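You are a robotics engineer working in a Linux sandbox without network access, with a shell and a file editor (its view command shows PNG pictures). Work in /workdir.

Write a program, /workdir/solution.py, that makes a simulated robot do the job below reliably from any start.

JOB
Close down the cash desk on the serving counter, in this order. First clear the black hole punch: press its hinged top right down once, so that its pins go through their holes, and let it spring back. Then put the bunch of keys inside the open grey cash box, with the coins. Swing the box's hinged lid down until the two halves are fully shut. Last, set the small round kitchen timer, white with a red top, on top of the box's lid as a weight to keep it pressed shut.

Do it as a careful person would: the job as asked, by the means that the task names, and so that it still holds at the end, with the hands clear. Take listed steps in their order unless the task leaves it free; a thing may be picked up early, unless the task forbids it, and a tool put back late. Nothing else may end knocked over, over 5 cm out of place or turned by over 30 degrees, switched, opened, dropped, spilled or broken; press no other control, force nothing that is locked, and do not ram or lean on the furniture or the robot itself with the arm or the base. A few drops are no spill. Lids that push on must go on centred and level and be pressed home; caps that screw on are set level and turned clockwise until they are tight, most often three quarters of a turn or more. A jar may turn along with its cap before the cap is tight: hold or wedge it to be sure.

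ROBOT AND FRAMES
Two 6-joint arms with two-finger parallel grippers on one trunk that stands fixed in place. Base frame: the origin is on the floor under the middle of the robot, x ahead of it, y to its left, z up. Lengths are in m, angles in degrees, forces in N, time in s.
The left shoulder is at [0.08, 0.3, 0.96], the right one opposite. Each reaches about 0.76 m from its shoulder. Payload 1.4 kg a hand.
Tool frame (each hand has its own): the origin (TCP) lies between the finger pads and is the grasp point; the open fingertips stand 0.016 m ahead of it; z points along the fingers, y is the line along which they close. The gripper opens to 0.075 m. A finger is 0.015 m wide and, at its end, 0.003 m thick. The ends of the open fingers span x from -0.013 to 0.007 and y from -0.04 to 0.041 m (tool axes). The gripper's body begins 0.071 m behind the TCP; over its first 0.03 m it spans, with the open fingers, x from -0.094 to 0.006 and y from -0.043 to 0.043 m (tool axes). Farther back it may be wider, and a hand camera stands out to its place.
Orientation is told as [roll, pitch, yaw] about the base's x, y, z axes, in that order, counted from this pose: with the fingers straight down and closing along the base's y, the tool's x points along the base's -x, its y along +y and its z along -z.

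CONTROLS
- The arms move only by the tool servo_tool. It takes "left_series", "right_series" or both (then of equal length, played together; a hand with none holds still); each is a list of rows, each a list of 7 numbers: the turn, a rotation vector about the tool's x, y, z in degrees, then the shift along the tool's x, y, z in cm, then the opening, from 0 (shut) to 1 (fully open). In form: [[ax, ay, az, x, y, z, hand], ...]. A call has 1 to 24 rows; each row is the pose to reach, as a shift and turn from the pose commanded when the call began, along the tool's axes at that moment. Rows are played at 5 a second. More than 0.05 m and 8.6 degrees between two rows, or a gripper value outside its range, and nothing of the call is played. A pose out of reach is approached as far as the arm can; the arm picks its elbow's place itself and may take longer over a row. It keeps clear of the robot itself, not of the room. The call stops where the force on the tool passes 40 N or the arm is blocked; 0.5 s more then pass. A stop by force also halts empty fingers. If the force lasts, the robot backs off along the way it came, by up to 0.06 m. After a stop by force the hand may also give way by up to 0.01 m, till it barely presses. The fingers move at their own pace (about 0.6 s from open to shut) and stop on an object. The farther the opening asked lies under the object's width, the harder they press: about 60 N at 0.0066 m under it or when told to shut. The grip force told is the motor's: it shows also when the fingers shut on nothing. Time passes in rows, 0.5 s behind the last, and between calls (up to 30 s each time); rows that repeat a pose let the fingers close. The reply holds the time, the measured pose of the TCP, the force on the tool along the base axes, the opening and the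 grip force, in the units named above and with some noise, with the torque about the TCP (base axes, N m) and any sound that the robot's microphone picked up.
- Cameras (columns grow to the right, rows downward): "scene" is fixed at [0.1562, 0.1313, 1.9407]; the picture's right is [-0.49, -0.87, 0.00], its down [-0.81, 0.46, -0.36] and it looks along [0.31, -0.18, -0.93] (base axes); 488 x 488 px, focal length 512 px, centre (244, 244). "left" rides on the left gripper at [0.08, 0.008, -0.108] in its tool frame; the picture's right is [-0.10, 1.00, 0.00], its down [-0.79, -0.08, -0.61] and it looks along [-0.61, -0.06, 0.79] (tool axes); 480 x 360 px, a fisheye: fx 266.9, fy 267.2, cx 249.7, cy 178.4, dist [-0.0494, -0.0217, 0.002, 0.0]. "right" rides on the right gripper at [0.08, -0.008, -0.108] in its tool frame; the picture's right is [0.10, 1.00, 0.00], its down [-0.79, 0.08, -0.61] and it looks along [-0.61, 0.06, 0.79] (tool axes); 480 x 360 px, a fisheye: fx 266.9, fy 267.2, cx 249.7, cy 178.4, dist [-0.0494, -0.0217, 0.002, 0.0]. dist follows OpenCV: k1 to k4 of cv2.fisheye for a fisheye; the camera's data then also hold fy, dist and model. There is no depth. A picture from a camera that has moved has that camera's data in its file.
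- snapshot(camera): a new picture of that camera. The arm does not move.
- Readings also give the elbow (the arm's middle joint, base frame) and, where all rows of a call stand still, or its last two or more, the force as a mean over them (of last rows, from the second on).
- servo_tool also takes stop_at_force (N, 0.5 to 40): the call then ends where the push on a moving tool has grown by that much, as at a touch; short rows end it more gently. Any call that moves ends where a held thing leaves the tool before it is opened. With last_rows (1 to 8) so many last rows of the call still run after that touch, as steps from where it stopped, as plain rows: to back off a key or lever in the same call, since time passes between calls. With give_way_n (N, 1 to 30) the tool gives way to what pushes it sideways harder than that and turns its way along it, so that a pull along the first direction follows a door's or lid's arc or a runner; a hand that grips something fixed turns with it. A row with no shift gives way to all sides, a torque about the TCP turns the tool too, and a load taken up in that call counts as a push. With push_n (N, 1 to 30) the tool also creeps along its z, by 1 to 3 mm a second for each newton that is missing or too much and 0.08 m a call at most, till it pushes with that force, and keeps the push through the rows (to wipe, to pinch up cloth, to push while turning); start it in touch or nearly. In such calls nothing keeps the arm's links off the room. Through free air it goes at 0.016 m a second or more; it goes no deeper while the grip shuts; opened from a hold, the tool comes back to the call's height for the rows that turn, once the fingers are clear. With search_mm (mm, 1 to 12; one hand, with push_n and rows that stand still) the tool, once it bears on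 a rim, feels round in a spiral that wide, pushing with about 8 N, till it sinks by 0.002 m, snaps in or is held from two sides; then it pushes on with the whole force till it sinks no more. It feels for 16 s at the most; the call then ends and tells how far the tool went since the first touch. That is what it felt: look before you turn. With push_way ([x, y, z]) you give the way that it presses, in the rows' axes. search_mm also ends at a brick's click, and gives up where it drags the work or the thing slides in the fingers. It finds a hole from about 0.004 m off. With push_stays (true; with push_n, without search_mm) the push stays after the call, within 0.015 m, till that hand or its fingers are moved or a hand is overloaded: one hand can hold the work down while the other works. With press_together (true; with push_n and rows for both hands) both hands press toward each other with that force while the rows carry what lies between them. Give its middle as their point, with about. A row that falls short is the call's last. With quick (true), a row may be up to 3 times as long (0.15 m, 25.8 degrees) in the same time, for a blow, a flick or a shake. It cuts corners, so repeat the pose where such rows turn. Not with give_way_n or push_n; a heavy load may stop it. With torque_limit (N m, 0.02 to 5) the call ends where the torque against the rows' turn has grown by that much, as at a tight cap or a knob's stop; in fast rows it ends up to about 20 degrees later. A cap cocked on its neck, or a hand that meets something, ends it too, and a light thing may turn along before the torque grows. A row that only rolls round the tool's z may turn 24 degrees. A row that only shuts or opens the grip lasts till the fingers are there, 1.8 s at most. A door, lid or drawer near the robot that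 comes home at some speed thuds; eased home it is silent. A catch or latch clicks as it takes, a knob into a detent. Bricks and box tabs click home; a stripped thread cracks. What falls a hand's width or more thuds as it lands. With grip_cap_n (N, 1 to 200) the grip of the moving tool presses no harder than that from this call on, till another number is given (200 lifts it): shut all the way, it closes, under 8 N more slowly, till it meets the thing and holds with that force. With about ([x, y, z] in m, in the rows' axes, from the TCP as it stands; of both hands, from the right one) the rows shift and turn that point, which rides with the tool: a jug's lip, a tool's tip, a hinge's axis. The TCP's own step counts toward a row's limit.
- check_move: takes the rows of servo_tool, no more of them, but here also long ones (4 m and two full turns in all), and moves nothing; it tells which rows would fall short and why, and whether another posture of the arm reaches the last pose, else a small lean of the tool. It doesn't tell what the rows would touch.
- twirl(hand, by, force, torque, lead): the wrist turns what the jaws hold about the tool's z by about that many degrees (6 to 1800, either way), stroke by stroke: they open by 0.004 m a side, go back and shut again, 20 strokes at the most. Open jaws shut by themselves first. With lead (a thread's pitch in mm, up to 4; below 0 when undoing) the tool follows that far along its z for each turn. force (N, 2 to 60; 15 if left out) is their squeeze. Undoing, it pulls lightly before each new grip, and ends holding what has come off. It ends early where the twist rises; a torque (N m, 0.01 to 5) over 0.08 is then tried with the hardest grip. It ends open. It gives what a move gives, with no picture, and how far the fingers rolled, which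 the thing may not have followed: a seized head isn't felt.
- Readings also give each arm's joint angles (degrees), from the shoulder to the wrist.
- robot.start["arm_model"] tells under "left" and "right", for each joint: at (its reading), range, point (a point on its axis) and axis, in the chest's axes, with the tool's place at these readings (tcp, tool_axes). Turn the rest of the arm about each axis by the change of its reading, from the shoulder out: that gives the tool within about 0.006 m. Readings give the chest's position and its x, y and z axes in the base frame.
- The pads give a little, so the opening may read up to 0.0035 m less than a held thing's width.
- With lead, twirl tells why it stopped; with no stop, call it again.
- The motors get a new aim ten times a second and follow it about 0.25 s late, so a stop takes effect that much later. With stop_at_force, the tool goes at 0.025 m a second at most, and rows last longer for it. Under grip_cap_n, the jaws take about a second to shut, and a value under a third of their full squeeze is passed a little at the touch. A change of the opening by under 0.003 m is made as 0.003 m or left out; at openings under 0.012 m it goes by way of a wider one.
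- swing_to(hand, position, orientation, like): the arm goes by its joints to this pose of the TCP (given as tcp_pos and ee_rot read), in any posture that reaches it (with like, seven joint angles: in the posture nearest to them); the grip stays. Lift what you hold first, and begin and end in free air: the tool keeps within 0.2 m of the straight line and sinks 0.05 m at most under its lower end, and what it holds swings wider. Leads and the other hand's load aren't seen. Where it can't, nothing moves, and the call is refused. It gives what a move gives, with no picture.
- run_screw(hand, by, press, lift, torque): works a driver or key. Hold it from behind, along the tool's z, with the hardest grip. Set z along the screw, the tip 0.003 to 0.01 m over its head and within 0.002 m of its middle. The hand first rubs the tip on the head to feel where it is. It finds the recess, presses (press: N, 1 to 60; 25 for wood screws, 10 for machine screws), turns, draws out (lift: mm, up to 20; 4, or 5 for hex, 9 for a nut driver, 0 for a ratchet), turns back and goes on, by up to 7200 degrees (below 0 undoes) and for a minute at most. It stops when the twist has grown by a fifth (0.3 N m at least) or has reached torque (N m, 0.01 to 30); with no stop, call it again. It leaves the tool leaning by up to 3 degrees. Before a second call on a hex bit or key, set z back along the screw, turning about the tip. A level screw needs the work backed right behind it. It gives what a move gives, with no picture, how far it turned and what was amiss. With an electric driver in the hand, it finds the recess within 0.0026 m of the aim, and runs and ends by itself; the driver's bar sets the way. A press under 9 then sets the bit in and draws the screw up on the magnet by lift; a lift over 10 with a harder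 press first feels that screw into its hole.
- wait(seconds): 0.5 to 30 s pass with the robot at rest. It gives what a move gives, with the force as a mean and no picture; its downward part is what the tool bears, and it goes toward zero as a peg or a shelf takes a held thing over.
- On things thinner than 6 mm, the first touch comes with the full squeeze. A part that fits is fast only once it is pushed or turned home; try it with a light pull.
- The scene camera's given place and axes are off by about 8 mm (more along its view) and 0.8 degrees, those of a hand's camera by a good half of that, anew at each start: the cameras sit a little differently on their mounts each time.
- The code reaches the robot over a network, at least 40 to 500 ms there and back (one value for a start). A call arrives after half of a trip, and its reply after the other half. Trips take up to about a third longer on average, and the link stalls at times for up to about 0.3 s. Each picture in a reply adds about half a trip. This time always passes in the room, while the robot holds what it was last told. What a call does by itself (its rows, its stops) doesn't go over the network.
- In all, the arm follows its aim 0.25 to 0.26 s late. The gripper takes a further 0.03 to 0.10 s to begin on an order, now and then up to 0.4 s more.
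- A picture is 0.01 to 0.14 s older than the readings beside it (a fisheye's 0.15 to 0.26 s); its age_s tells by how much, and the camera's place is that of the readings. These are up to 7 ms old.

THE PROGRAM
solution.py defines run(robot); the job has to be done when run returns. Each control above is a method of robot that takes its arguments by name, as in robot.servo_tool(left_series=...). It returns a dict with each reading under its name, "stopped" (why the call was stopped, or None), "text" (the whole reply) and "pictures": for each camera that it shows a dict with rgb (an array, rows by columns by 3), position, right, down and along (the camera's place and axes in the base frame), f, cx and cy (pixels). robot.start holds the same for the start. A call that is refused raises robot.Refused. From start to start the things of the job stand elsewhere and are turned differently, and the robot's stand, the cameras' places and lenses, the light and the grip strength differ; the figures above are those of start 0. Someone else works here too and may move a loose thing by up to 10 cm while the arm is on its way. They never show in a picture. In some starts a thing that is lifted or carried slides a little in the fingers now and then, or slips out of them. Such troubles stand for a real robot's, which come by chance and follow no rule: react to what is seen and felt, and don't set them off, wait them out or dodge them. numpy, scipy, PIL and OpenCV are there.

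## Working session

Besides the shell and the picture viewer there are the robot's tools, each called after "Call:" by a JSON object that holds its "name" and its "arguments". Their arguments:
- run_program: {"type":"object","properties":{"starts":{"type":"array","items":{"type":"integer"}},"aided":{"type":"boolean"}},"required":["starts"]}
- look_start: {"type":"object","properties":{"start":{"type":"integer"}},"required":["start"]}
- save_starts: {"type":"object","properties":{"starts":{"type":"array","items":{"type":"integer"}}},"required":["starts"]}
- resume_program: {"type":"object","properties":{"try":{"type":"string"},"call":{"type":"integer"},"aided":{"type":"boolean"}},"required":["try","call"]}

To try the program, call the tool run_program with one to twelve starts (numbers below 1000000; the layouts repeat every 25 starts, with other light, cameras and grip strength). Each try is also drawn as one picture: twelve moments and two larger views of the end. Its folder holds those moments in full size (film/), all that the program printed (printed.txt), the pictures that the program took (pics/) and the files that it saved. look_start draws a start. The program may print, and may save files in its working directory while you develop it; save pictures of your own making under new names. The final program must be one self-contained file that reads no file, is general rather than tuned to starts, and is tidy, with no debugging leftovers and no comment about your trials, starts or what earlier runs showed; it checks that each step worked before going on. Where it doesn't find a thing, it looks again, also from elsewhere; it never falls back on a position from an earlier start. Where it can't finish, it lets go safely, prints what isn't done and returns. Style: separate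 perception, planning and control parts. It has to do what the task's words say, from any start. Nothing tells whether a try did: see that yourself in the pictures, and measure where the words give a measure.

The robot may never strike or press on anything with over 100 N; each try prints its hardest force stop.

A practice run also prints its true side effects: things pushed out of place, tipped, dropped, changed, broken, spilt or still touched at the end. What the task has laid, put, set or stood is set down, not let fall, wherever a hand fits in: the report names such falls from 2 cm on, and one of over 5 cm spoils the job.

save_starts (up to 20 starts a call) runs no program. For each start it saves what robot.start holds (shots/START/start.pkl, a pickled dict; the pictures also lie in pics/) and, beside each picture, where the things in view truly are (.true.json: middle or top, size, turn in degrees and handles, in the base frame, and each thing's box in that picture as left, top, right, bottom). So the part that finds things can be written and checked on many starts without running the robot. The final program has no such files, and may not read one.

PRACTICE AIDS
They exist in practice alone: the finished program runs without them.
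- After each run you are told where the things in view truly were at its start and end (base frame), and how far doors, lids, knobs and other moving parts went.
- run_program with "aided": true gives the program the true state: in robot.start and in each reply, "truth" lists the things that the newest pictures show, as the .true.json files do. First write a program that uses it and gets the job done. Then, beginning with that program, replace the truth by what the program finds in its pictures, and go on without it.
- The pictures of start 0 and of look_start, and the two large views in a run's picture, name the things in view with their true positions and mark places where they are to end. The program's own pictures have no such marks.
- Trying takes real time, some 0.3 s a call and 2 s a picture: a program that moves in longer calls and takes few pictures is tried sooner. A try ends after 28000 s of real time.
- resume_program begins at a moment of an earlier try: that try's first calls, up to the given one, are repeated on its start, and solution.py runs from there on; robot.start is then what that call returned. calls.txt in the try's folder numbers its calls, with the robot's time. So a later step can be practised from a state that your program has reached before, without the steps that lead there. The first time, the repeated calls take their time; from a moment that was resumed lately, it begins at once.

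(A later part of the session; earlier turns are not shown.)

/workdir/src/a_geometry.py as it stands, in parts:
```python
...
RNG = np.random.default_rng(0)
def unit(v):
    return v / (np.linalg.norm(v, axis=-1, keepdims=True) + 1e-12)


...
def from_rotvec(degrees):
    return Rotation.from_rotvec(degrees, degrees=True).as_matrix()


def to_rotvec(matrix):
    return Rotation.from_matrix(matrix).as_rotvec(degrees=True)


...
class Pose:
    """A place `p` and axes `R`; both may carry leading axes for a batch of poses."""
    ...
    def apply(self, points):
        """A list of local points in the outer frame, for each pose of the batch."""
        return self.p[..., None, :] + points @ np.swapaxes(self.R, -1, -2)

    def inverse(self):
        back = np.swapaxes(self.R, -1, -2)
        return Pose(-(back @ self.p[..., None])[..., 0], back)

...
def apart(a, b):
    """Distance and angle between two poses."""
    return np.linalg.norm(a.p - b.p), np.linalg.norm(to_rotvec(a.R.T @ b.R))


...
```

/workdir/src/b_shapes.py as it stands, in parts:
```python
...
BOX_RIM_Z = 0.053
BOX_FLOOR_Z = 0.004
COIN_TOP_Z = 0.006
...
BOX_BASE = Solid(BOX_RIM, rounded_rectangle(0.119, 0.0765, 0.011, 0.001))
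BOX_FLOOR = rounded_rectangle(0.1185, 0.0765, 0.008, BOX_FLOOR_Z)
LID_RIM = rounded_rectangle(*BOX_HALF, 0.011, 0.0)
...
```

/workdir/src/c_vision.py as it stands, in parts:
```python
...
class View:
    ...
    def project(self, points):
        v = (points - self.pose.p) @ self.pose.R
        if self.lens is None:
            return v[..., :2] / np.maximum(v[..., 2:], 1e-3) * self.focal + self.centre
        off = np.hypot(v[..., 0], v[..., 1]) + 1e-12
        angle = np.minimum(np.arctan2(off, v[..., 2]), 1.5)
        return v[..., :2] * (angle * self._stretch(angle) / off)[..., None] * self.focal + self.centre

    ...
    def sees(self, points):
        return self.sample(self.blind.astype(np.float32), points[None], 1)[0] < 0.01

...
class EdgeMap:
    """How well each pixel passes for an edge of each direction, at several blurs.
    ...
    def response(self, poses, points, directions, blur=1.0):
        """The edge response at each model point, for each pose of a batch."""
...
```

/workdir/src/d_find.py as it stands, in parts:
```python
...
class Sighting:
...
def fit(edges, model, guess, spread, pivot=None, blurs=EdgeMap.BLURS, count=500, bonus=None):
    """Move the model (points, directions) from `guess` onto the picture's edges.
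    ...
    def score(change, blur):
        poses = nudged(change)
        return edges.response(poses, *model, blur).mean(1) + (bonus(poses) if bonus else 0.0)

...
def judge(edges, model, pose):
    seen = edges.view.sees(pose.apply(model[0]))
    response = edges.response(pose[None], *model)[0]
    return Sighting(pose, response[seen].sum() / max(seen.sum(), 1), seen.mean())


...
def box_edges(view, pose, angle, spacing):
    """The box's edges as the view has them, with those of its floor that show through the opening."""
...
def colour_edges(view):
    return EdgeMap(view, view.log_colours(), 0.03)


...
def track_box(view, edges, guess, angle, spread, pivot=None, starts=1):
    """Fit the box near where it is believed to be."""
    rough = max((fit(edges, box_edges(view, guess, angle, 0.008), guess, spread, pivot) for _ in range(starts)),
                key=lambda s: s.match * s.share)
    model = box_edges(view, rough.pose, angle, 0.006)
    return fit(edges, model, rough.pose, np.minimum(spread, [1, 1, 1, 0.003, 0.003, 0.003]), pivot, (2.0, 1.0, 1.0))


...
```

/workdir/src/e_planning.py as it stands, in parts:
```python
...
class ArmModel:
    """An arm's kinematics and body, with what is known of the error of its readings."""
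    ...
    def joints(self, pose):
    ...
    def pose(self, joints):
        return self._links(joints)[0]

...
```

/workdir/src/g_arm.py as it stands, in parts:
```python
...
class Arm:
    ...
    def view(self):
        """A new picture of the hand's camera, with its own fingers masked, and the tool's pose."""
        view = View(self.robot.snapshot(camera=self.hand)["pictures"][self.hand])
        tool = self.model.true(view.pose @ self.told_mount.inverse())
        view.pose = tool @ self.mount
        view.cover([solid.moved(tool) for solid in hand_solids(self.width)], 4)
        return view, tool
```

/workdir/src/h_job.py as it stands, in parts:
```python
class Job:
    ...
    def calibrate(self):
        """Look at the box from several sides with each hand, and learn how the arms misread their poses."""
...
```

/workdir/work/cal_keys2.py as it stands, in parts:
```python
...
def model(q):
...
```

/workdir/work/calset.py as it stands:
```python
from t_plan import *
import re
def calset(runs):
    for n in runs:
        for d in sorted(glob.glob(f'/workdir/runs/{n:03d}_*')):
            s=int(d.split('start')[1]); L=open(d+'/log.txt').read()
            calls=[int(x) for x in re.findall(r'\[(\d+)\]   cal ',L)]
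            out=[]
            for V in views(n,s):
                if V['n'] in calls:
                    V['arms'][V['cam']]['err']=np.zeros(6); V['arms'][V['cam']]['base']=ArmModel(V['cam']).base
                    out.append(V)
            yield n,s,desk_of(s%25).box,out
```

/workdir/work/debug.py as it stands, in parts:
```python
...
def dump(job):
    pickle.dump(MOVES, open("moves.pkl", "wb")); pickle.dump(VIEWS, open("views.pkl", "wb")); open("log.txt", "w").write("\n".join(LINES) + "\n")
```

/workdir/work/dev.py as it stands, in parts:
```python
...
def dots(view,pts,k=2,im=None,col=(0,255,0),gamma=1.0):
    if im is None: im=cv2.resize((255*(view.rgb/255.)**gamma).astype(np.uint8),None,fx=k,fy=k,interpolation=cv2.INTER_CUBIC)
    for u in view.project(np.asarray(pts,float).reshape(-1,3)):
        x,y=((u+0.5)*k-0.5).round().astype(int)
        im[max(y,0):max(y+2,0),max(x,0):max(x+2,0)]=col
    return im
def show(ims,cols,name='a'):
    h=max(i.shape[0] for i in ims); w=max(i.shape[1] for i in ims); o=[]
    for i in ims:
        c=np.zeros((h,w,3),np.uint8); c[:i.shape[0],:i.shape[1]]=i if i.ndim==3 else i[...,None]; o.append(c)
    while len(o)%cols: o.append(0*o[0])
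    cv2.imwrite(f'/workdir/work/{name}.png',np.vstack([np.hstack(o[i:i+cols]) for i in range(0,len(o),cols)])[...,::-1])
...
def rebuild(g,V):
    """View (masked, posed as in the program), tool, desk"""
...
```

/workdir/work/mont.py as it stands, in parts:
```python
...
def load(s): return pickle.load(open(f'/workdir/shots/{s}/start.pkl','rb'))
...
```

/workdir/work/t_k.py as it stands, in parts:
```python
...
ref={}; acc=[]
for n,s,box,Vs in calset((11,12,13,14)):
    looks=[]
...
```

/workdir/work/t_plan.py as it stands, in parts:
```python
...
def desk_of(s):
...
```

```bash
cd /workdir/work; sed -i 's/for n,s,box,Vs in calset((11,12,13,14)):/np.set_printoptions(precision=2)\nfor n,s,box,Vs in calset((12,14)):\n    if n==12 and s not in (5,7): continue/' t_k.py; OMP_NUM_THREADS=1 timeout 570 python3 t_k.py
```

```text
12 5 6 misfit 0.8 [ 0.07 -2.09] [0.53 0.54 0.55 0.52 0.57 0.52] [-0.  -0.7  0.5 -2.  -1.1  1.8] [-0.7  0.1  0.2  1.9  0.8 -1.6]
12 7 6 misfit 3.4 [5.21 4.62] [0.52 0.54 0.64 0.52 0.53 0.57] [ 0.3  0.1  0.3  1.3  0.4 -4.5] [ 0.1 -0.7  0.6 -2.5 -0.2  0.9]
14 0 6 misfit 4.1 [0.32 2.09] [0.53 0.54 0.55 0.52 0.44 0.54] [-0.2  0.  -0.5  2.3  2.1  0.9] [-0.1  3.8 -2.4  4.9  0.3  2.4]
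14 14 8 misfit 3.2 [2.5  4.04] [0.47 0.48 0.49 0.52 0.47 0.46 0.46 0.55] [ 0.3  1.5 -0.2  3.6  1.   1.8] [ 0.6  0.1 -0.6 -2.  -0.3 -2. ]
14 16 6 misfit 1.4 [ 6.93 -0.08] [0.57 0.53 0.57 0.51 0.55 0.52] [-0.1 -0.2  0.3 -0.1  1.6 -0.1] [-0.3  0.1  0.1  0.2 -1.4  1.1]
14 2 15 misfit 9.5 [3.72 3.55] [0.47 0.53 0.48 0.4  0.47 0.59 0.5  0.42 0.5  0.48 0.54 0.54 0.52 0.49 0.54] [-0.2 -0.7  0.3 -1.4  2.3 -0. ] [-0.  -0.8  0.5 -0.6  0.8 -0.3]
14 3 6 misfit 0.8 [-2.29 -3.44] [0.58 0.57 0.6  0.54 0.53 0.58] [ 0.1  0.2 -0.2  1.2  0.3 -0.2] [-0.4  0.4  0.3  2.1 -1.6 -2.6]
14 9 6 misfit 0.9 [ 3.02 -3.03] [0.45 0.43 0.44 0.46 0.54 0.49] [-0.3  0.8 -1.  -0.  -1.  -1.5] [-0.1  0.4 -0.1  0.9 -0.4 -0.2]
[[[ 6.4  9.7 14.1 17.1 19.8 20.7 19.5 17.  14.4]
  [11.2 16.  21.  22.9 22.7 20.2 16.8 13.   9.6]
  [17.4 21.9 24.6 22.7 19.2 14.2  9.9  6.9  5.1]]

 [[ 3.8  5.3  7.1  9.5 11.8 13.9 15.2 15.7 15.3]
  [ 9.  11.5 13.8 15.8 16.9 17.  16.1 14.5 12.5]
  [15.  16.5 17.  16.6 15.1 13.2 10.7  8.4  6.5]]]
```

```bash
cd /workdir/work; sed -i 's/rounded_rectangle(0.1185, 0.0765, 0.008, BOX_FLOOR_Z)/rounded_rectangle(0.1175, 0.0748, 0.008, BOX_FLOOR_Z)/; s/^BOX_FLOOR_Z = 0.004/BOX_FLOOR_Z = 0.0055/' ../src/b_shapes.py; grep -n BOX_FLOOR_Z ../src/*.py; cat > t_k.py <<'E'
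from calset import *
G=globals(); np.set_printoptions(precision=1)
ref=pickle.load(open('calref.pkl','rb')); ims=[]
for n,s,box,Vs in calset((12,14)):
    if (n,s) not in ((12,7),(14,0),(14,14),(14,2)): continue
    T=[rebuild(G,V) for V in Vs]
    looks=[(V['cam'],ArmModel(V['cam']).joints(t),Pose(*ref[n,s,V['n']][:2]).inverse()@t) for V,(v,t,d) in zip(Vs,T)]
    m,p,mis=calibrate(looks,box)
    for V,(v,t,d),(h,j,tl) in zip(Vs,T,looks):
        a=m[h].pose(j); b=p@tl; dp=1000*(b.p-a.p); dr=to_rotvec(b.R@a.R.T)
        print(n,s,V['n'],h[0],f"{ref[n,s,V['n']][2]:.2f}",dp,dr,j.round())
        if max(abs(dp).max()/3,abs(dr).max()/.6)>2.5:
            k=Pose(*ref[n,s,V['n']][:2]); im=dots(v,k.apply(box_edges(v,k,105,.006)[0]),2,gamma=.7); cv2.putText(im,f"{s} {V['n']}",(10,30),0,1,(255,255,0),2); ims.append(im)
show(ims[:4],2)
E
OMP_NUM_THREADS=1 timeout 570 python3 t_k.py
```

```text
../src/b_shapes.py:41:BOX_FLOOR_Z = 0.0055
../src/b_shapes.py:50:BOX_FLOOR = rounded_rectangle(0.1175, 0.0748, 0.008, BOX_FLOOR_Z)
../src/d_find.py:48:    at_rim = floor[0] + (eye - floor[0]) * (BOX_RIM_Z - BOX_FLOOR_Z) / max(eye[2] - BOX_FLOOR_Z, 1e-3)
12 7 6 l 0.52 [-2.2  1.7 10.1] [0.7 0.8 0.2] [-26.  22.  48.  61.  -5.  84.]
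12 7 8 l 0.54 [ 1.4 -0.9 -2.6] [ 0.  -0.3 -0. ] [-34.  19.  59.  54.  10. 104.]
12 7 11 l 0.64 [ 1.2 -1.  -2.7] [-0.6 -0.3 -0.1] [-16.  13.  73.  50. -43. -31.]
12 7 16 r 0.52 [-2.3 -3.6 -0.7] [ 0.5 -0.1  0. ] [ 17. -22. 121.  23.  10.  -3.]
12 7 19 r 0.53 [0.3 0.1 0.5] [ 0.1 -0.1  0.3] [  9.  15.  63.  74.  18. -18.]
12 7 21 r 0.57 [1.1 3.5 0.1] [-0.4  0.  -0.4] [ 23. -11.  99.  36.   2. -74.]
14 0 6 l 0.53 [ 4.   0.3 -1.9] [-0.2  0.3 -0.5] [-26.  -9. 119.  10. -19. -47.]
14 0 8 l 0.54 [0.5 3.2 2.5] [-0.1 -0.1 -0.2] [-28.  11.  74.  52. -16. -69.]
14 0 10 l 0.55 [-4.8 -4.4 -0.6] [ 0.5 -0.4  0.8] [-35.   7.  78.  43.   2.  -5.]
14 0 15 r 0.52 [-6.2  7.1  0.7] [-0.2  0.8 -2.5] [ 36. -26. 130.  13. -14.  -4.]
14 0 17 r 0.44 [ 3.4 -5.5  0.7] [-0.4  0.8  0.8] [ 19. -27. 138.   4.  16.  52.]
14 0 19 r 0.54 [ 1.3 -0.3  0.4] [ 0.2 -1.1  0.3] [ 7.  1. 90. 38. 28. 62.]
14 14 6 l 0.47 [ 3.9 -1.  -2.7] [-0.1 -0.5 -0.2] [-19.  27.  58.  64. -32.  -2.]
14 14 9 l 0.48 [-1.3  0.   2.1] [ 0.6  0.7 -0.1] [-18.   7. 104.   8. -37. -11.]
14 14 11 l 0.49 [-1.1  1.3  2.3] [0.1 0.2 0.2] [-14.  16.  84.  46. -61. -36.]
14 14 16 r 0.52 [-2.1  0.2  0.9] [ 0.   0.5 -0.6] [ 20.  -6.  72.  73.  13. 112.]
14 14 19 r 0.47 [ 1.3 -9.7 -0.3] [ 0.4 -0.   1.9] [-20.  28.  54.  87.  57.  68.]
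14 14 22 r 0.46 [-1.2  0.1 -2.1] [ 0.6 -0.  -0.6] [ 33.   9.  56.  83. -13.  78.]
14 14 25 r 0.46 [ 1.3  3.4 -2.4] [-0.7 -0.3  0.5] [-29.   3.  98.  64.  57.  38.]
14 14 29 r 0.55 [-0.4  1.5  4.6] [-0.4  0.5 -0.1] [35.  5. 65. 77. -9. 96.]
14 2 6 l 0.47 [0.3 3.3 1.7] [0.1 0.2 0.1] [-15.  29.  55.  66. -31.  -1.]
14 2 9 l 0.53 [ 0.2 -1.3 -1.2] [-0.1 -0.1 -0.3] [-15.   9. 103.  13. -38.  -9.]
14 2 11 l 0.48 [-4.8  1.   2.5] [-0.   0.4  0.4] [-12.  18.  82.  50. -61. -33.]
14 2 16 r 0.40 [-10.7  -0.2   6.3] [-0.7 -5.7 -0.3] [ 22.   2.  64.  73.  13. 111.]
14 2 19 r 0.47 [ 1.4 -0.4 -4.3] [ 0.3 -0.4  0.5] [-20.  35.  54.  84.  63.  61.]
14 2 22 r 0.59 [ 2.1 -2.2 -1.5] [0.6 0.6 0.4] [12. 23. 37. 88. 12. 84.]
14 2 24 r 0.50 [ 1.  -0.9 -0.4] [ 0.3  0.7 -0.2] [ -3.  19.  51.  81.  37. 115.]
14 2 27 r 0.42 [ 2.1  1.1 -3.5] [ 0.  -0.6  0.3] [-29.  20.  94.  56.  64.  29.]
14 2 30 r 0.50 [ 5.1 -0.2  2.8] [-0.2  1.5  0.1] [15. 17. 49. 79. 14. 99.]
14 2 40 l 0.48 [ 1.4 -0.1 -1.7] [-0.1 -0.5 -0.1] [-16.  33.  42.  78. -31. -10.]
14 2 42 l 0.54 [ 1.8 -0.8 -1.2] [-0.2 -0.1 -0.1] [-17.  12.  89.  36. -37. -16.]
14 2 45 l 0.54 [-0.3 -2.1  0.1] [ 0.8 -0.2  0.2] [-22.  38.  40.  66. -39.  44.]
14 2 51 r 0.52 [ 2.3 -1.9 -0.3] [ 0.4  0.7 -0.1] [ 14.   6.  66.  71.  18. 109.]
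14 2 54 r 0.49 [-1.7  0.9 -2.7] [ 0.3 -0.2 -0. ] [-18. -17. 120.  27.  41.   9.]
14 2 57 r 0.54 [-10.5   4.7   6.6] [-0.8 -0.1 -1.3] [ -0.  13.  57.  72.  32. -34.]
```

View /workdir/work/a.png

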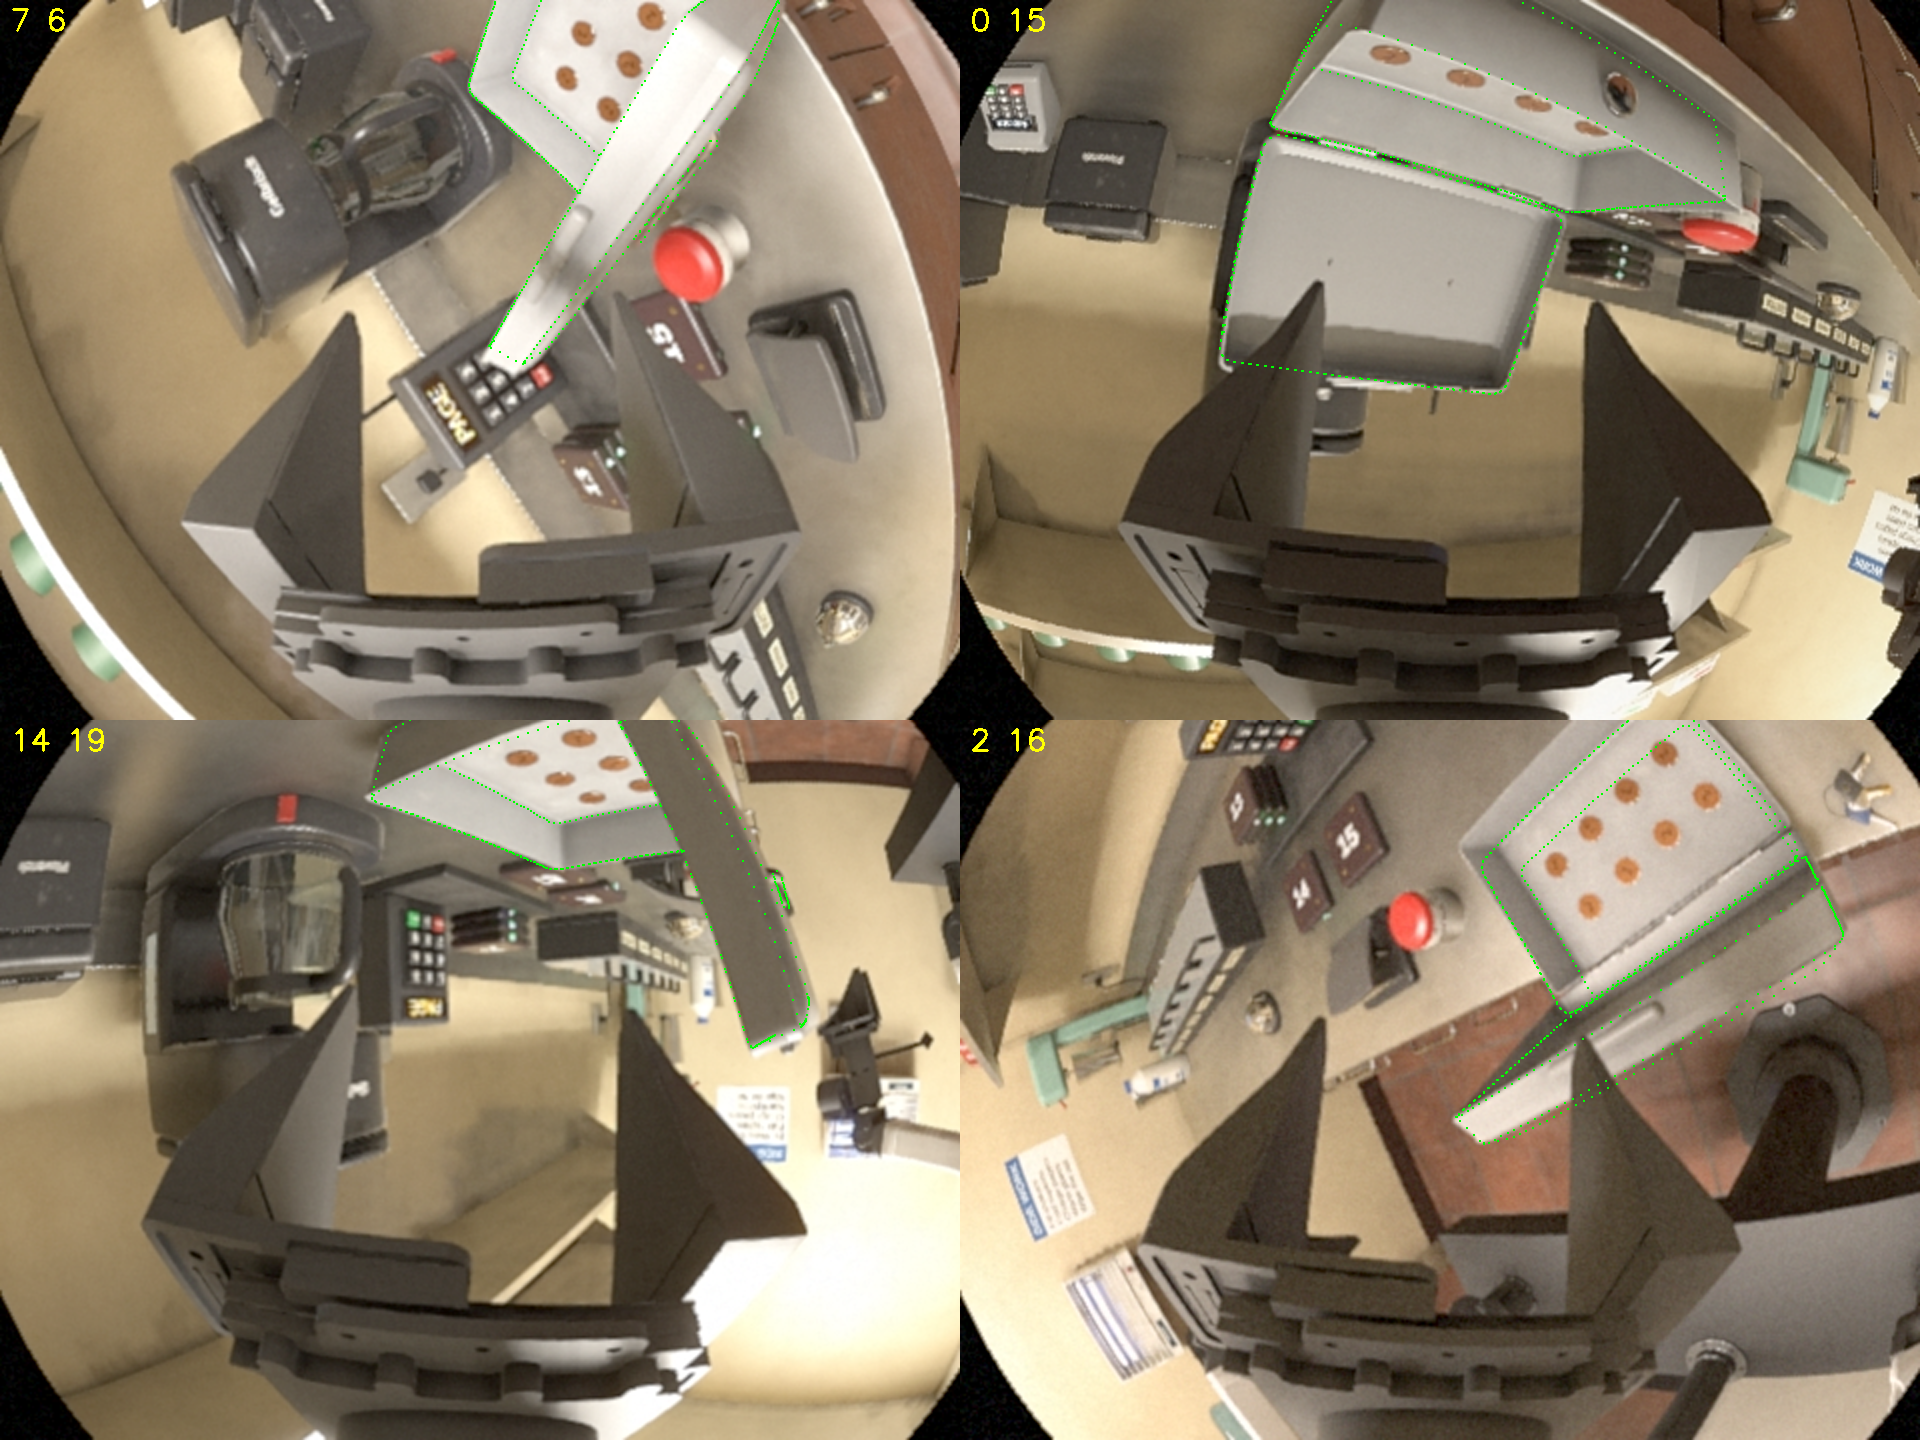

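```bash
cd /workdir/work; cat > t_k.py <<'E'
from calset import *
G=globals(); np.set_printoptions(precision=1)
ref=pickle.load(open('calref.pkl','rb')); out=[]
for n,s,box,Vs in calset((12,14)):
    if n==12 and s not in (5,7): continue
    T=[rebuild(G,V) for V in Vs]
    looks=[(V['cam'],ArmModel(V['cam']).joints(t),Pose(*ref[n,s,V['n']][:2]).inverse()@t) for V,(v,t,d) in zip(Vs,T)]
    m,p,mis=calibrate(looks,box)
    for V,(v,t,d),(h,j,tl) in zip(Vs,T,looks):
        E=colour_edges(v); g=t@m[h].pose(j).inverse()@p
        ks=[track_box(v,E,q,105,[.5]*3+[.003]*3,t.p) for q in (g,Pose(*ref[n,s,V['n']][:2]))]
        k=max(ks,key=lambda k:k.merit)
        a=k.pose.inverse()@t
        dd=apart(a,tl)
        if dd[0]>.003 or dd[1]>.7: print(n,s,V['n'],f'{ks[0].merit:.2f} {ks[1].merit:.2f}',dd)
        out.append((n,s,V,(k.pose.p,k.pose.R),k.merit,T[0][2].box.p,T[0][2].box.R))
pickle.dump(out,open('calref2.pkl','wb'))
E
OMP_NUM_THREADS=1 timeout 570 python3 t_k.py
cat > t_k2.py <<'E'
from calset import *
G=globals(); np.set_printoptions(precision=1)
def tb(view,edges,guess,angle,spread,pivot,starts,blurs,jit,count,first):
    found=[]
    for i in range(starts):
        c=RNG.normal(size=6)*spread*jit*(i>0); ax=from_rotvec(c[:3])
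        g=Pose(pivot+c[3:]+ax@(guess.p-pivot),ax@guess.R)
        found.append(fit(edges,box_edges(view,g,angle,.01),g,np.array(spread)*(first if i else 1),pivot,blurs if i else EdgeMap.BLURS,count))
    rough=max(found,key=lambda s:s.match*s.share)
    return fit(edges,box_edges(view,rough.pose,angle,.006),rough.pose,np.minimum(spread,[1,1,1,.003,.003,.003]),pivot,(2.,1.,1.))
S=np.array([2.5]*3+[.012]*3)
cfg={'old':lambda v,E,g,t:track_box(v,E,g,105,S,t.p,3),
 'div6':lambda v,E,g,t:tb(v,E,g,105,S,t.p,6,(4.,2.,1.),.6,300,.5),
 'b4':lambda v,E,g,t:tb(v,E,g,105,S,t.p,5,(4.,4.,2.,1.),0,300,.7),
 'div10':lambda v,E,g,t:tb(v,E,g,105,S,t.p,10,(4.,2.,2.),.7,200,.5)}
name=sys.argv[1]; bad=0; t0=time.time(); N=0
for n,s,V,ref,merit,bp,bR in pickle.load(open('calref2.pkl','rb')):
    v,t,d=rebuild(G,V); E=colour_edges(v); N+=1
    k=cfg[name](v,E,Pose(bp,bR),t); dd=apart(k.pose.inverse()@t,Pose(*ref).inverse()@t)
    if dd[0]>.008 or dd[1]>2: bad+=1; print(name,n,s,V['n'],f'{k.merit:.2f} ref {merit:.2f} {1000*dd[0]:.0f} mm {dd[1]:.1f}',flush=True)
print(name,'bad',bad,'of',N,f'{(time.time()-t0)/N:.1f}s each')
E
export OMP_NUM_THREADS=1; (python3 t_k2.py old; python3 t_k2.py b4) > o1.txt & (python3 t_k2.py div6; python3 t_k2.py div10) > o2.txt; wait; cat o1.txt o2.txt
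```

```text
14 0 15 0.52 0.52 (np.float64(0.008341242090431139), np.float64(1.6167010270896196))
14 0 17 0.45 0.44 (np.float64(0.004243351829061132), np.float64(0.9212012322033848))
14 14 9 0.53 0.50 (np.float64(0.0067182163587616965), np.float64(1.0950978158660634))
14 14 19 0.47 0.47 (np.float64(0.0077581338807538895), np.float64(1.6689725282758197))
14 14 22 0.46 0.45 (np.float64(0.004318362388231187), np.float64(0.7738390841658024))
14 2 11 0.49 0.49 (np.float64(0.0070206798473468135), np.float64(0.792321225732675))
14 2 16 0.49 0.39 (np.float64(0.014351514976912847), np.float64(6.400694603888076))
14 2 19 0.47 0.46 (np.float64(0.007291536119136425), np.float64(0.9604669197594008))
14 9 16 0.43 0.40 (np.float64(0.010039124076984941), np.float64(1.5571162816587967))
old 14 0 10 0.54 ref 0.56 10 mm 1.5
old 14 0 15 0.58 ref 0.52 12 mm 2.1
old 14 14 16 0.41 ref 0.52 23 mm 8.4
old 14 2 16 0.39 ref 0.49 14 mm 6.4
old bad 4 of 59 2.8s each
b4 bad 0 of 59 2.4s each
div6 14 0 10 0.54 ref 0.56 8 mm 1.1
div6 14 16 22 0.50 ref 0.52 10 mm 2.0
div6 14 2 6 0.49 ref 0.47 11 mm 1.1
div6 14 2 57 0.55 ref 0.54 13 mm 2.0
div6 14 9 16 0.43 ref 0.43 7 mm 2.6
div6 bad 5 of 59 2.2s each
div10 14 0 10 0.54 ref 0.56 10 mm 1.4
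div10 14 0 15 0.50 ref 0.52 10 mm 1.8
div10 14 14 6 0.44 ref 0.47 15 mm 1.2
div10 14 14 22 0.45 ref 0.46 10 mm 1.7
div10 14 2 6 0.49 ref 0.47 11 mm 1.1
div10 14 3 6 0.58 ref 0.57 8 mm 1.6
div10 14 9 16 0.43 ref 0.43 7 mm 2.6
div10 bad 7 of 59 2.4s each
```

```bash
cd /workdir/work; cat > t_k2.py <<'E'
from calset import *
G=globals(); np.set_printoptions(precision=1)
def search2(score, stiffness, blurs, count, reach, rounds, prior=0.003):
    best = np.zeros(6); mean=best; shape=None
    for blur in blurs:
        valley = np.linalg.inv(np.eye(6) + stiffness / (reach * blur) ** 2)
        shape = np.eye(6) if shape is None else shape + 0.5*valley
        for _ in range(rounds):
            batch = np.vstack([best, RNG.multivariate_normal(mean, shape, count)])
            value = score(batch, blur) - prior * (batch ** 2).sum(1)
            elite = batch[np.argsort(-value)[:count // 12]]
            best, mean = elite[0], elite.mean(0)
            shape = 1.6 * np.cov(elite.T) + 0.1 * shape
    return best
def fit2(edges, model, guess, spread, pivot, blurs, count, reach=1.0, rounds=4):
    ways = np.array([[1, 0, 0], [0, 1, 0], unit(edges.view.pose.p - guess.p)])
    def nudged(change):
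        change=change*spread
        axes = from_rotvec(change[..., :3])
        return Pose(pivot + change[..., 3:] @ ways + axes @ (guess.p - pivot), axes @ guess.R)
    v=edges.view; P=guess.apply(model[0]); u=v.project(P); w=unit(v.project(guess.apply(model[0]+.001*model[1]))-u)
    du=(v.project(nudged(.01*np.eye(6)).apply(model[0]))-u)/.01
    J=(du[...,0]*w[:,1]-du[...,1]*w[:,0])[:,v.sees(P)]
    st=J@J.T/max(J.shape[1],1)
    return judge(edges,model,nudged(search2(lambda c,b:edges.response(nudged(c),*model,b).mean(1),st,blurs,count,reach,rounds)))
def tb(view,edges,guess,angle,spread,pivot,plan,count,reach,rounds=4):
    found=[fit2(edges,box_edges(view,guess,angle,.01),guess,spread*f,pivot,b,count,reach,rounds) for f,b in plan]
    rough=max(found,key=lambda s:s.match*s.share)
    return fit2(edges,box_edges(view,rough.pose,angle,.006),rough.pose,np.minimum(spread,[1,1,1,.003,.003,.003]),pivot,(2.,1.,1.),500,reach)
def tb0(view,edges,guess,angle,spread,pivot,plan,count):
    found=[fit(edges,box_edges(view,guess,angle,.01),guess,spread*f,pivot,b,count) for f,b in plan]
    rough=max(found,key=lambda s:s.match*s.share)
    return fit(edges,box_edges(view,rough.pose,angle,.006),rough.pose,np.minimum(spread,[1,1,1,.003,.003,.003]),pivot,(2.,1.,1.))
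S=np.array([2.5]*3+[.012]*3); B8=(8.,4.,2.,1.); B4=(4.,4.,2.,1.)
plan=[(1,B8),(1,B4),(.7,B4),(.7,B4),(.5,B4)]
cfg={'plain':lambda v,E,g,t:tb0(v,E,g,105,S,t.p,plan,300),
 'r1':lambda v,E,g,t:tb(v,E,g,105,S,t.p,plan,300,1.),
 'r2':lambda v,E,g,t:tb(v,E,g,105,S,t.p,plan,300,2.),
 'r05':lambda v,E,g,t:tb(v,E,g,105,S,t.p,plan,300,.5)}
name=sys.argv[1]; res=[]
for n,s,V,ref,merit,bp,bR in pickle.load(open('calref2.pkl','rb')):
    v,t,d=rebuild(G,V); E=colour_edges(v)
    k=cfg[name](v,E,Pose(bp,bR),t); res.append((k.merit,k.pose.inverse()@t,n,s,V['cam'],ArmModel(V['cam']).joints(t),merit))
print(name,'mean merit',np.mean([r[0] for r in res]).round(4),'ref',np.mean([r[-1] for r in res]).round(4),'below ref',sum(r[0]<r[-1]-.02 for r in res),'above',sum(r[0]>r[-1]+.02 for r in res))
o=[]
for key in sorted({r[2:4] for r in res}):
    m,p,mis=calibrate([(r[4],r[5],r[1]) for r in res if r[2:4]==key],desk_of(key[1]).box); o.append(mis)
print(np.array(o))
E
export OMP_NUM_THREADS=1; (python3 t_k2.py plain; python3 t_k2.py r1) > o1.txt 2>&1 & (python3 t_k2.py r2; python3 t_k2.py r05) > o2.txt 2>&1; wait; cat o1.txt o2.txt
```

```text
plain mean merit 0.5235 ref 0.5221 below ref 2 above 3
[0.8 3.3 2.1 3.9 0.8 3.3 3.  1.7]
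r1 mean merit 0.524 ref 0.5221 below ref 0 above 3
[0.9 3.2 2.8 3.8 0.9 0.8 2.7 1.7]
r2 mean merit 0.5218 ref 0.5221 below ref 0 above 2
[0.9 4.1 2.5 4.3 1.3 0.7 1.4 1.3]
r05 mean merit 0.5246 ref 0.5221 below ref 0 above 3
[0.8 2.9 3.  3.8 0.9 0.8 2.9 1.7]
```

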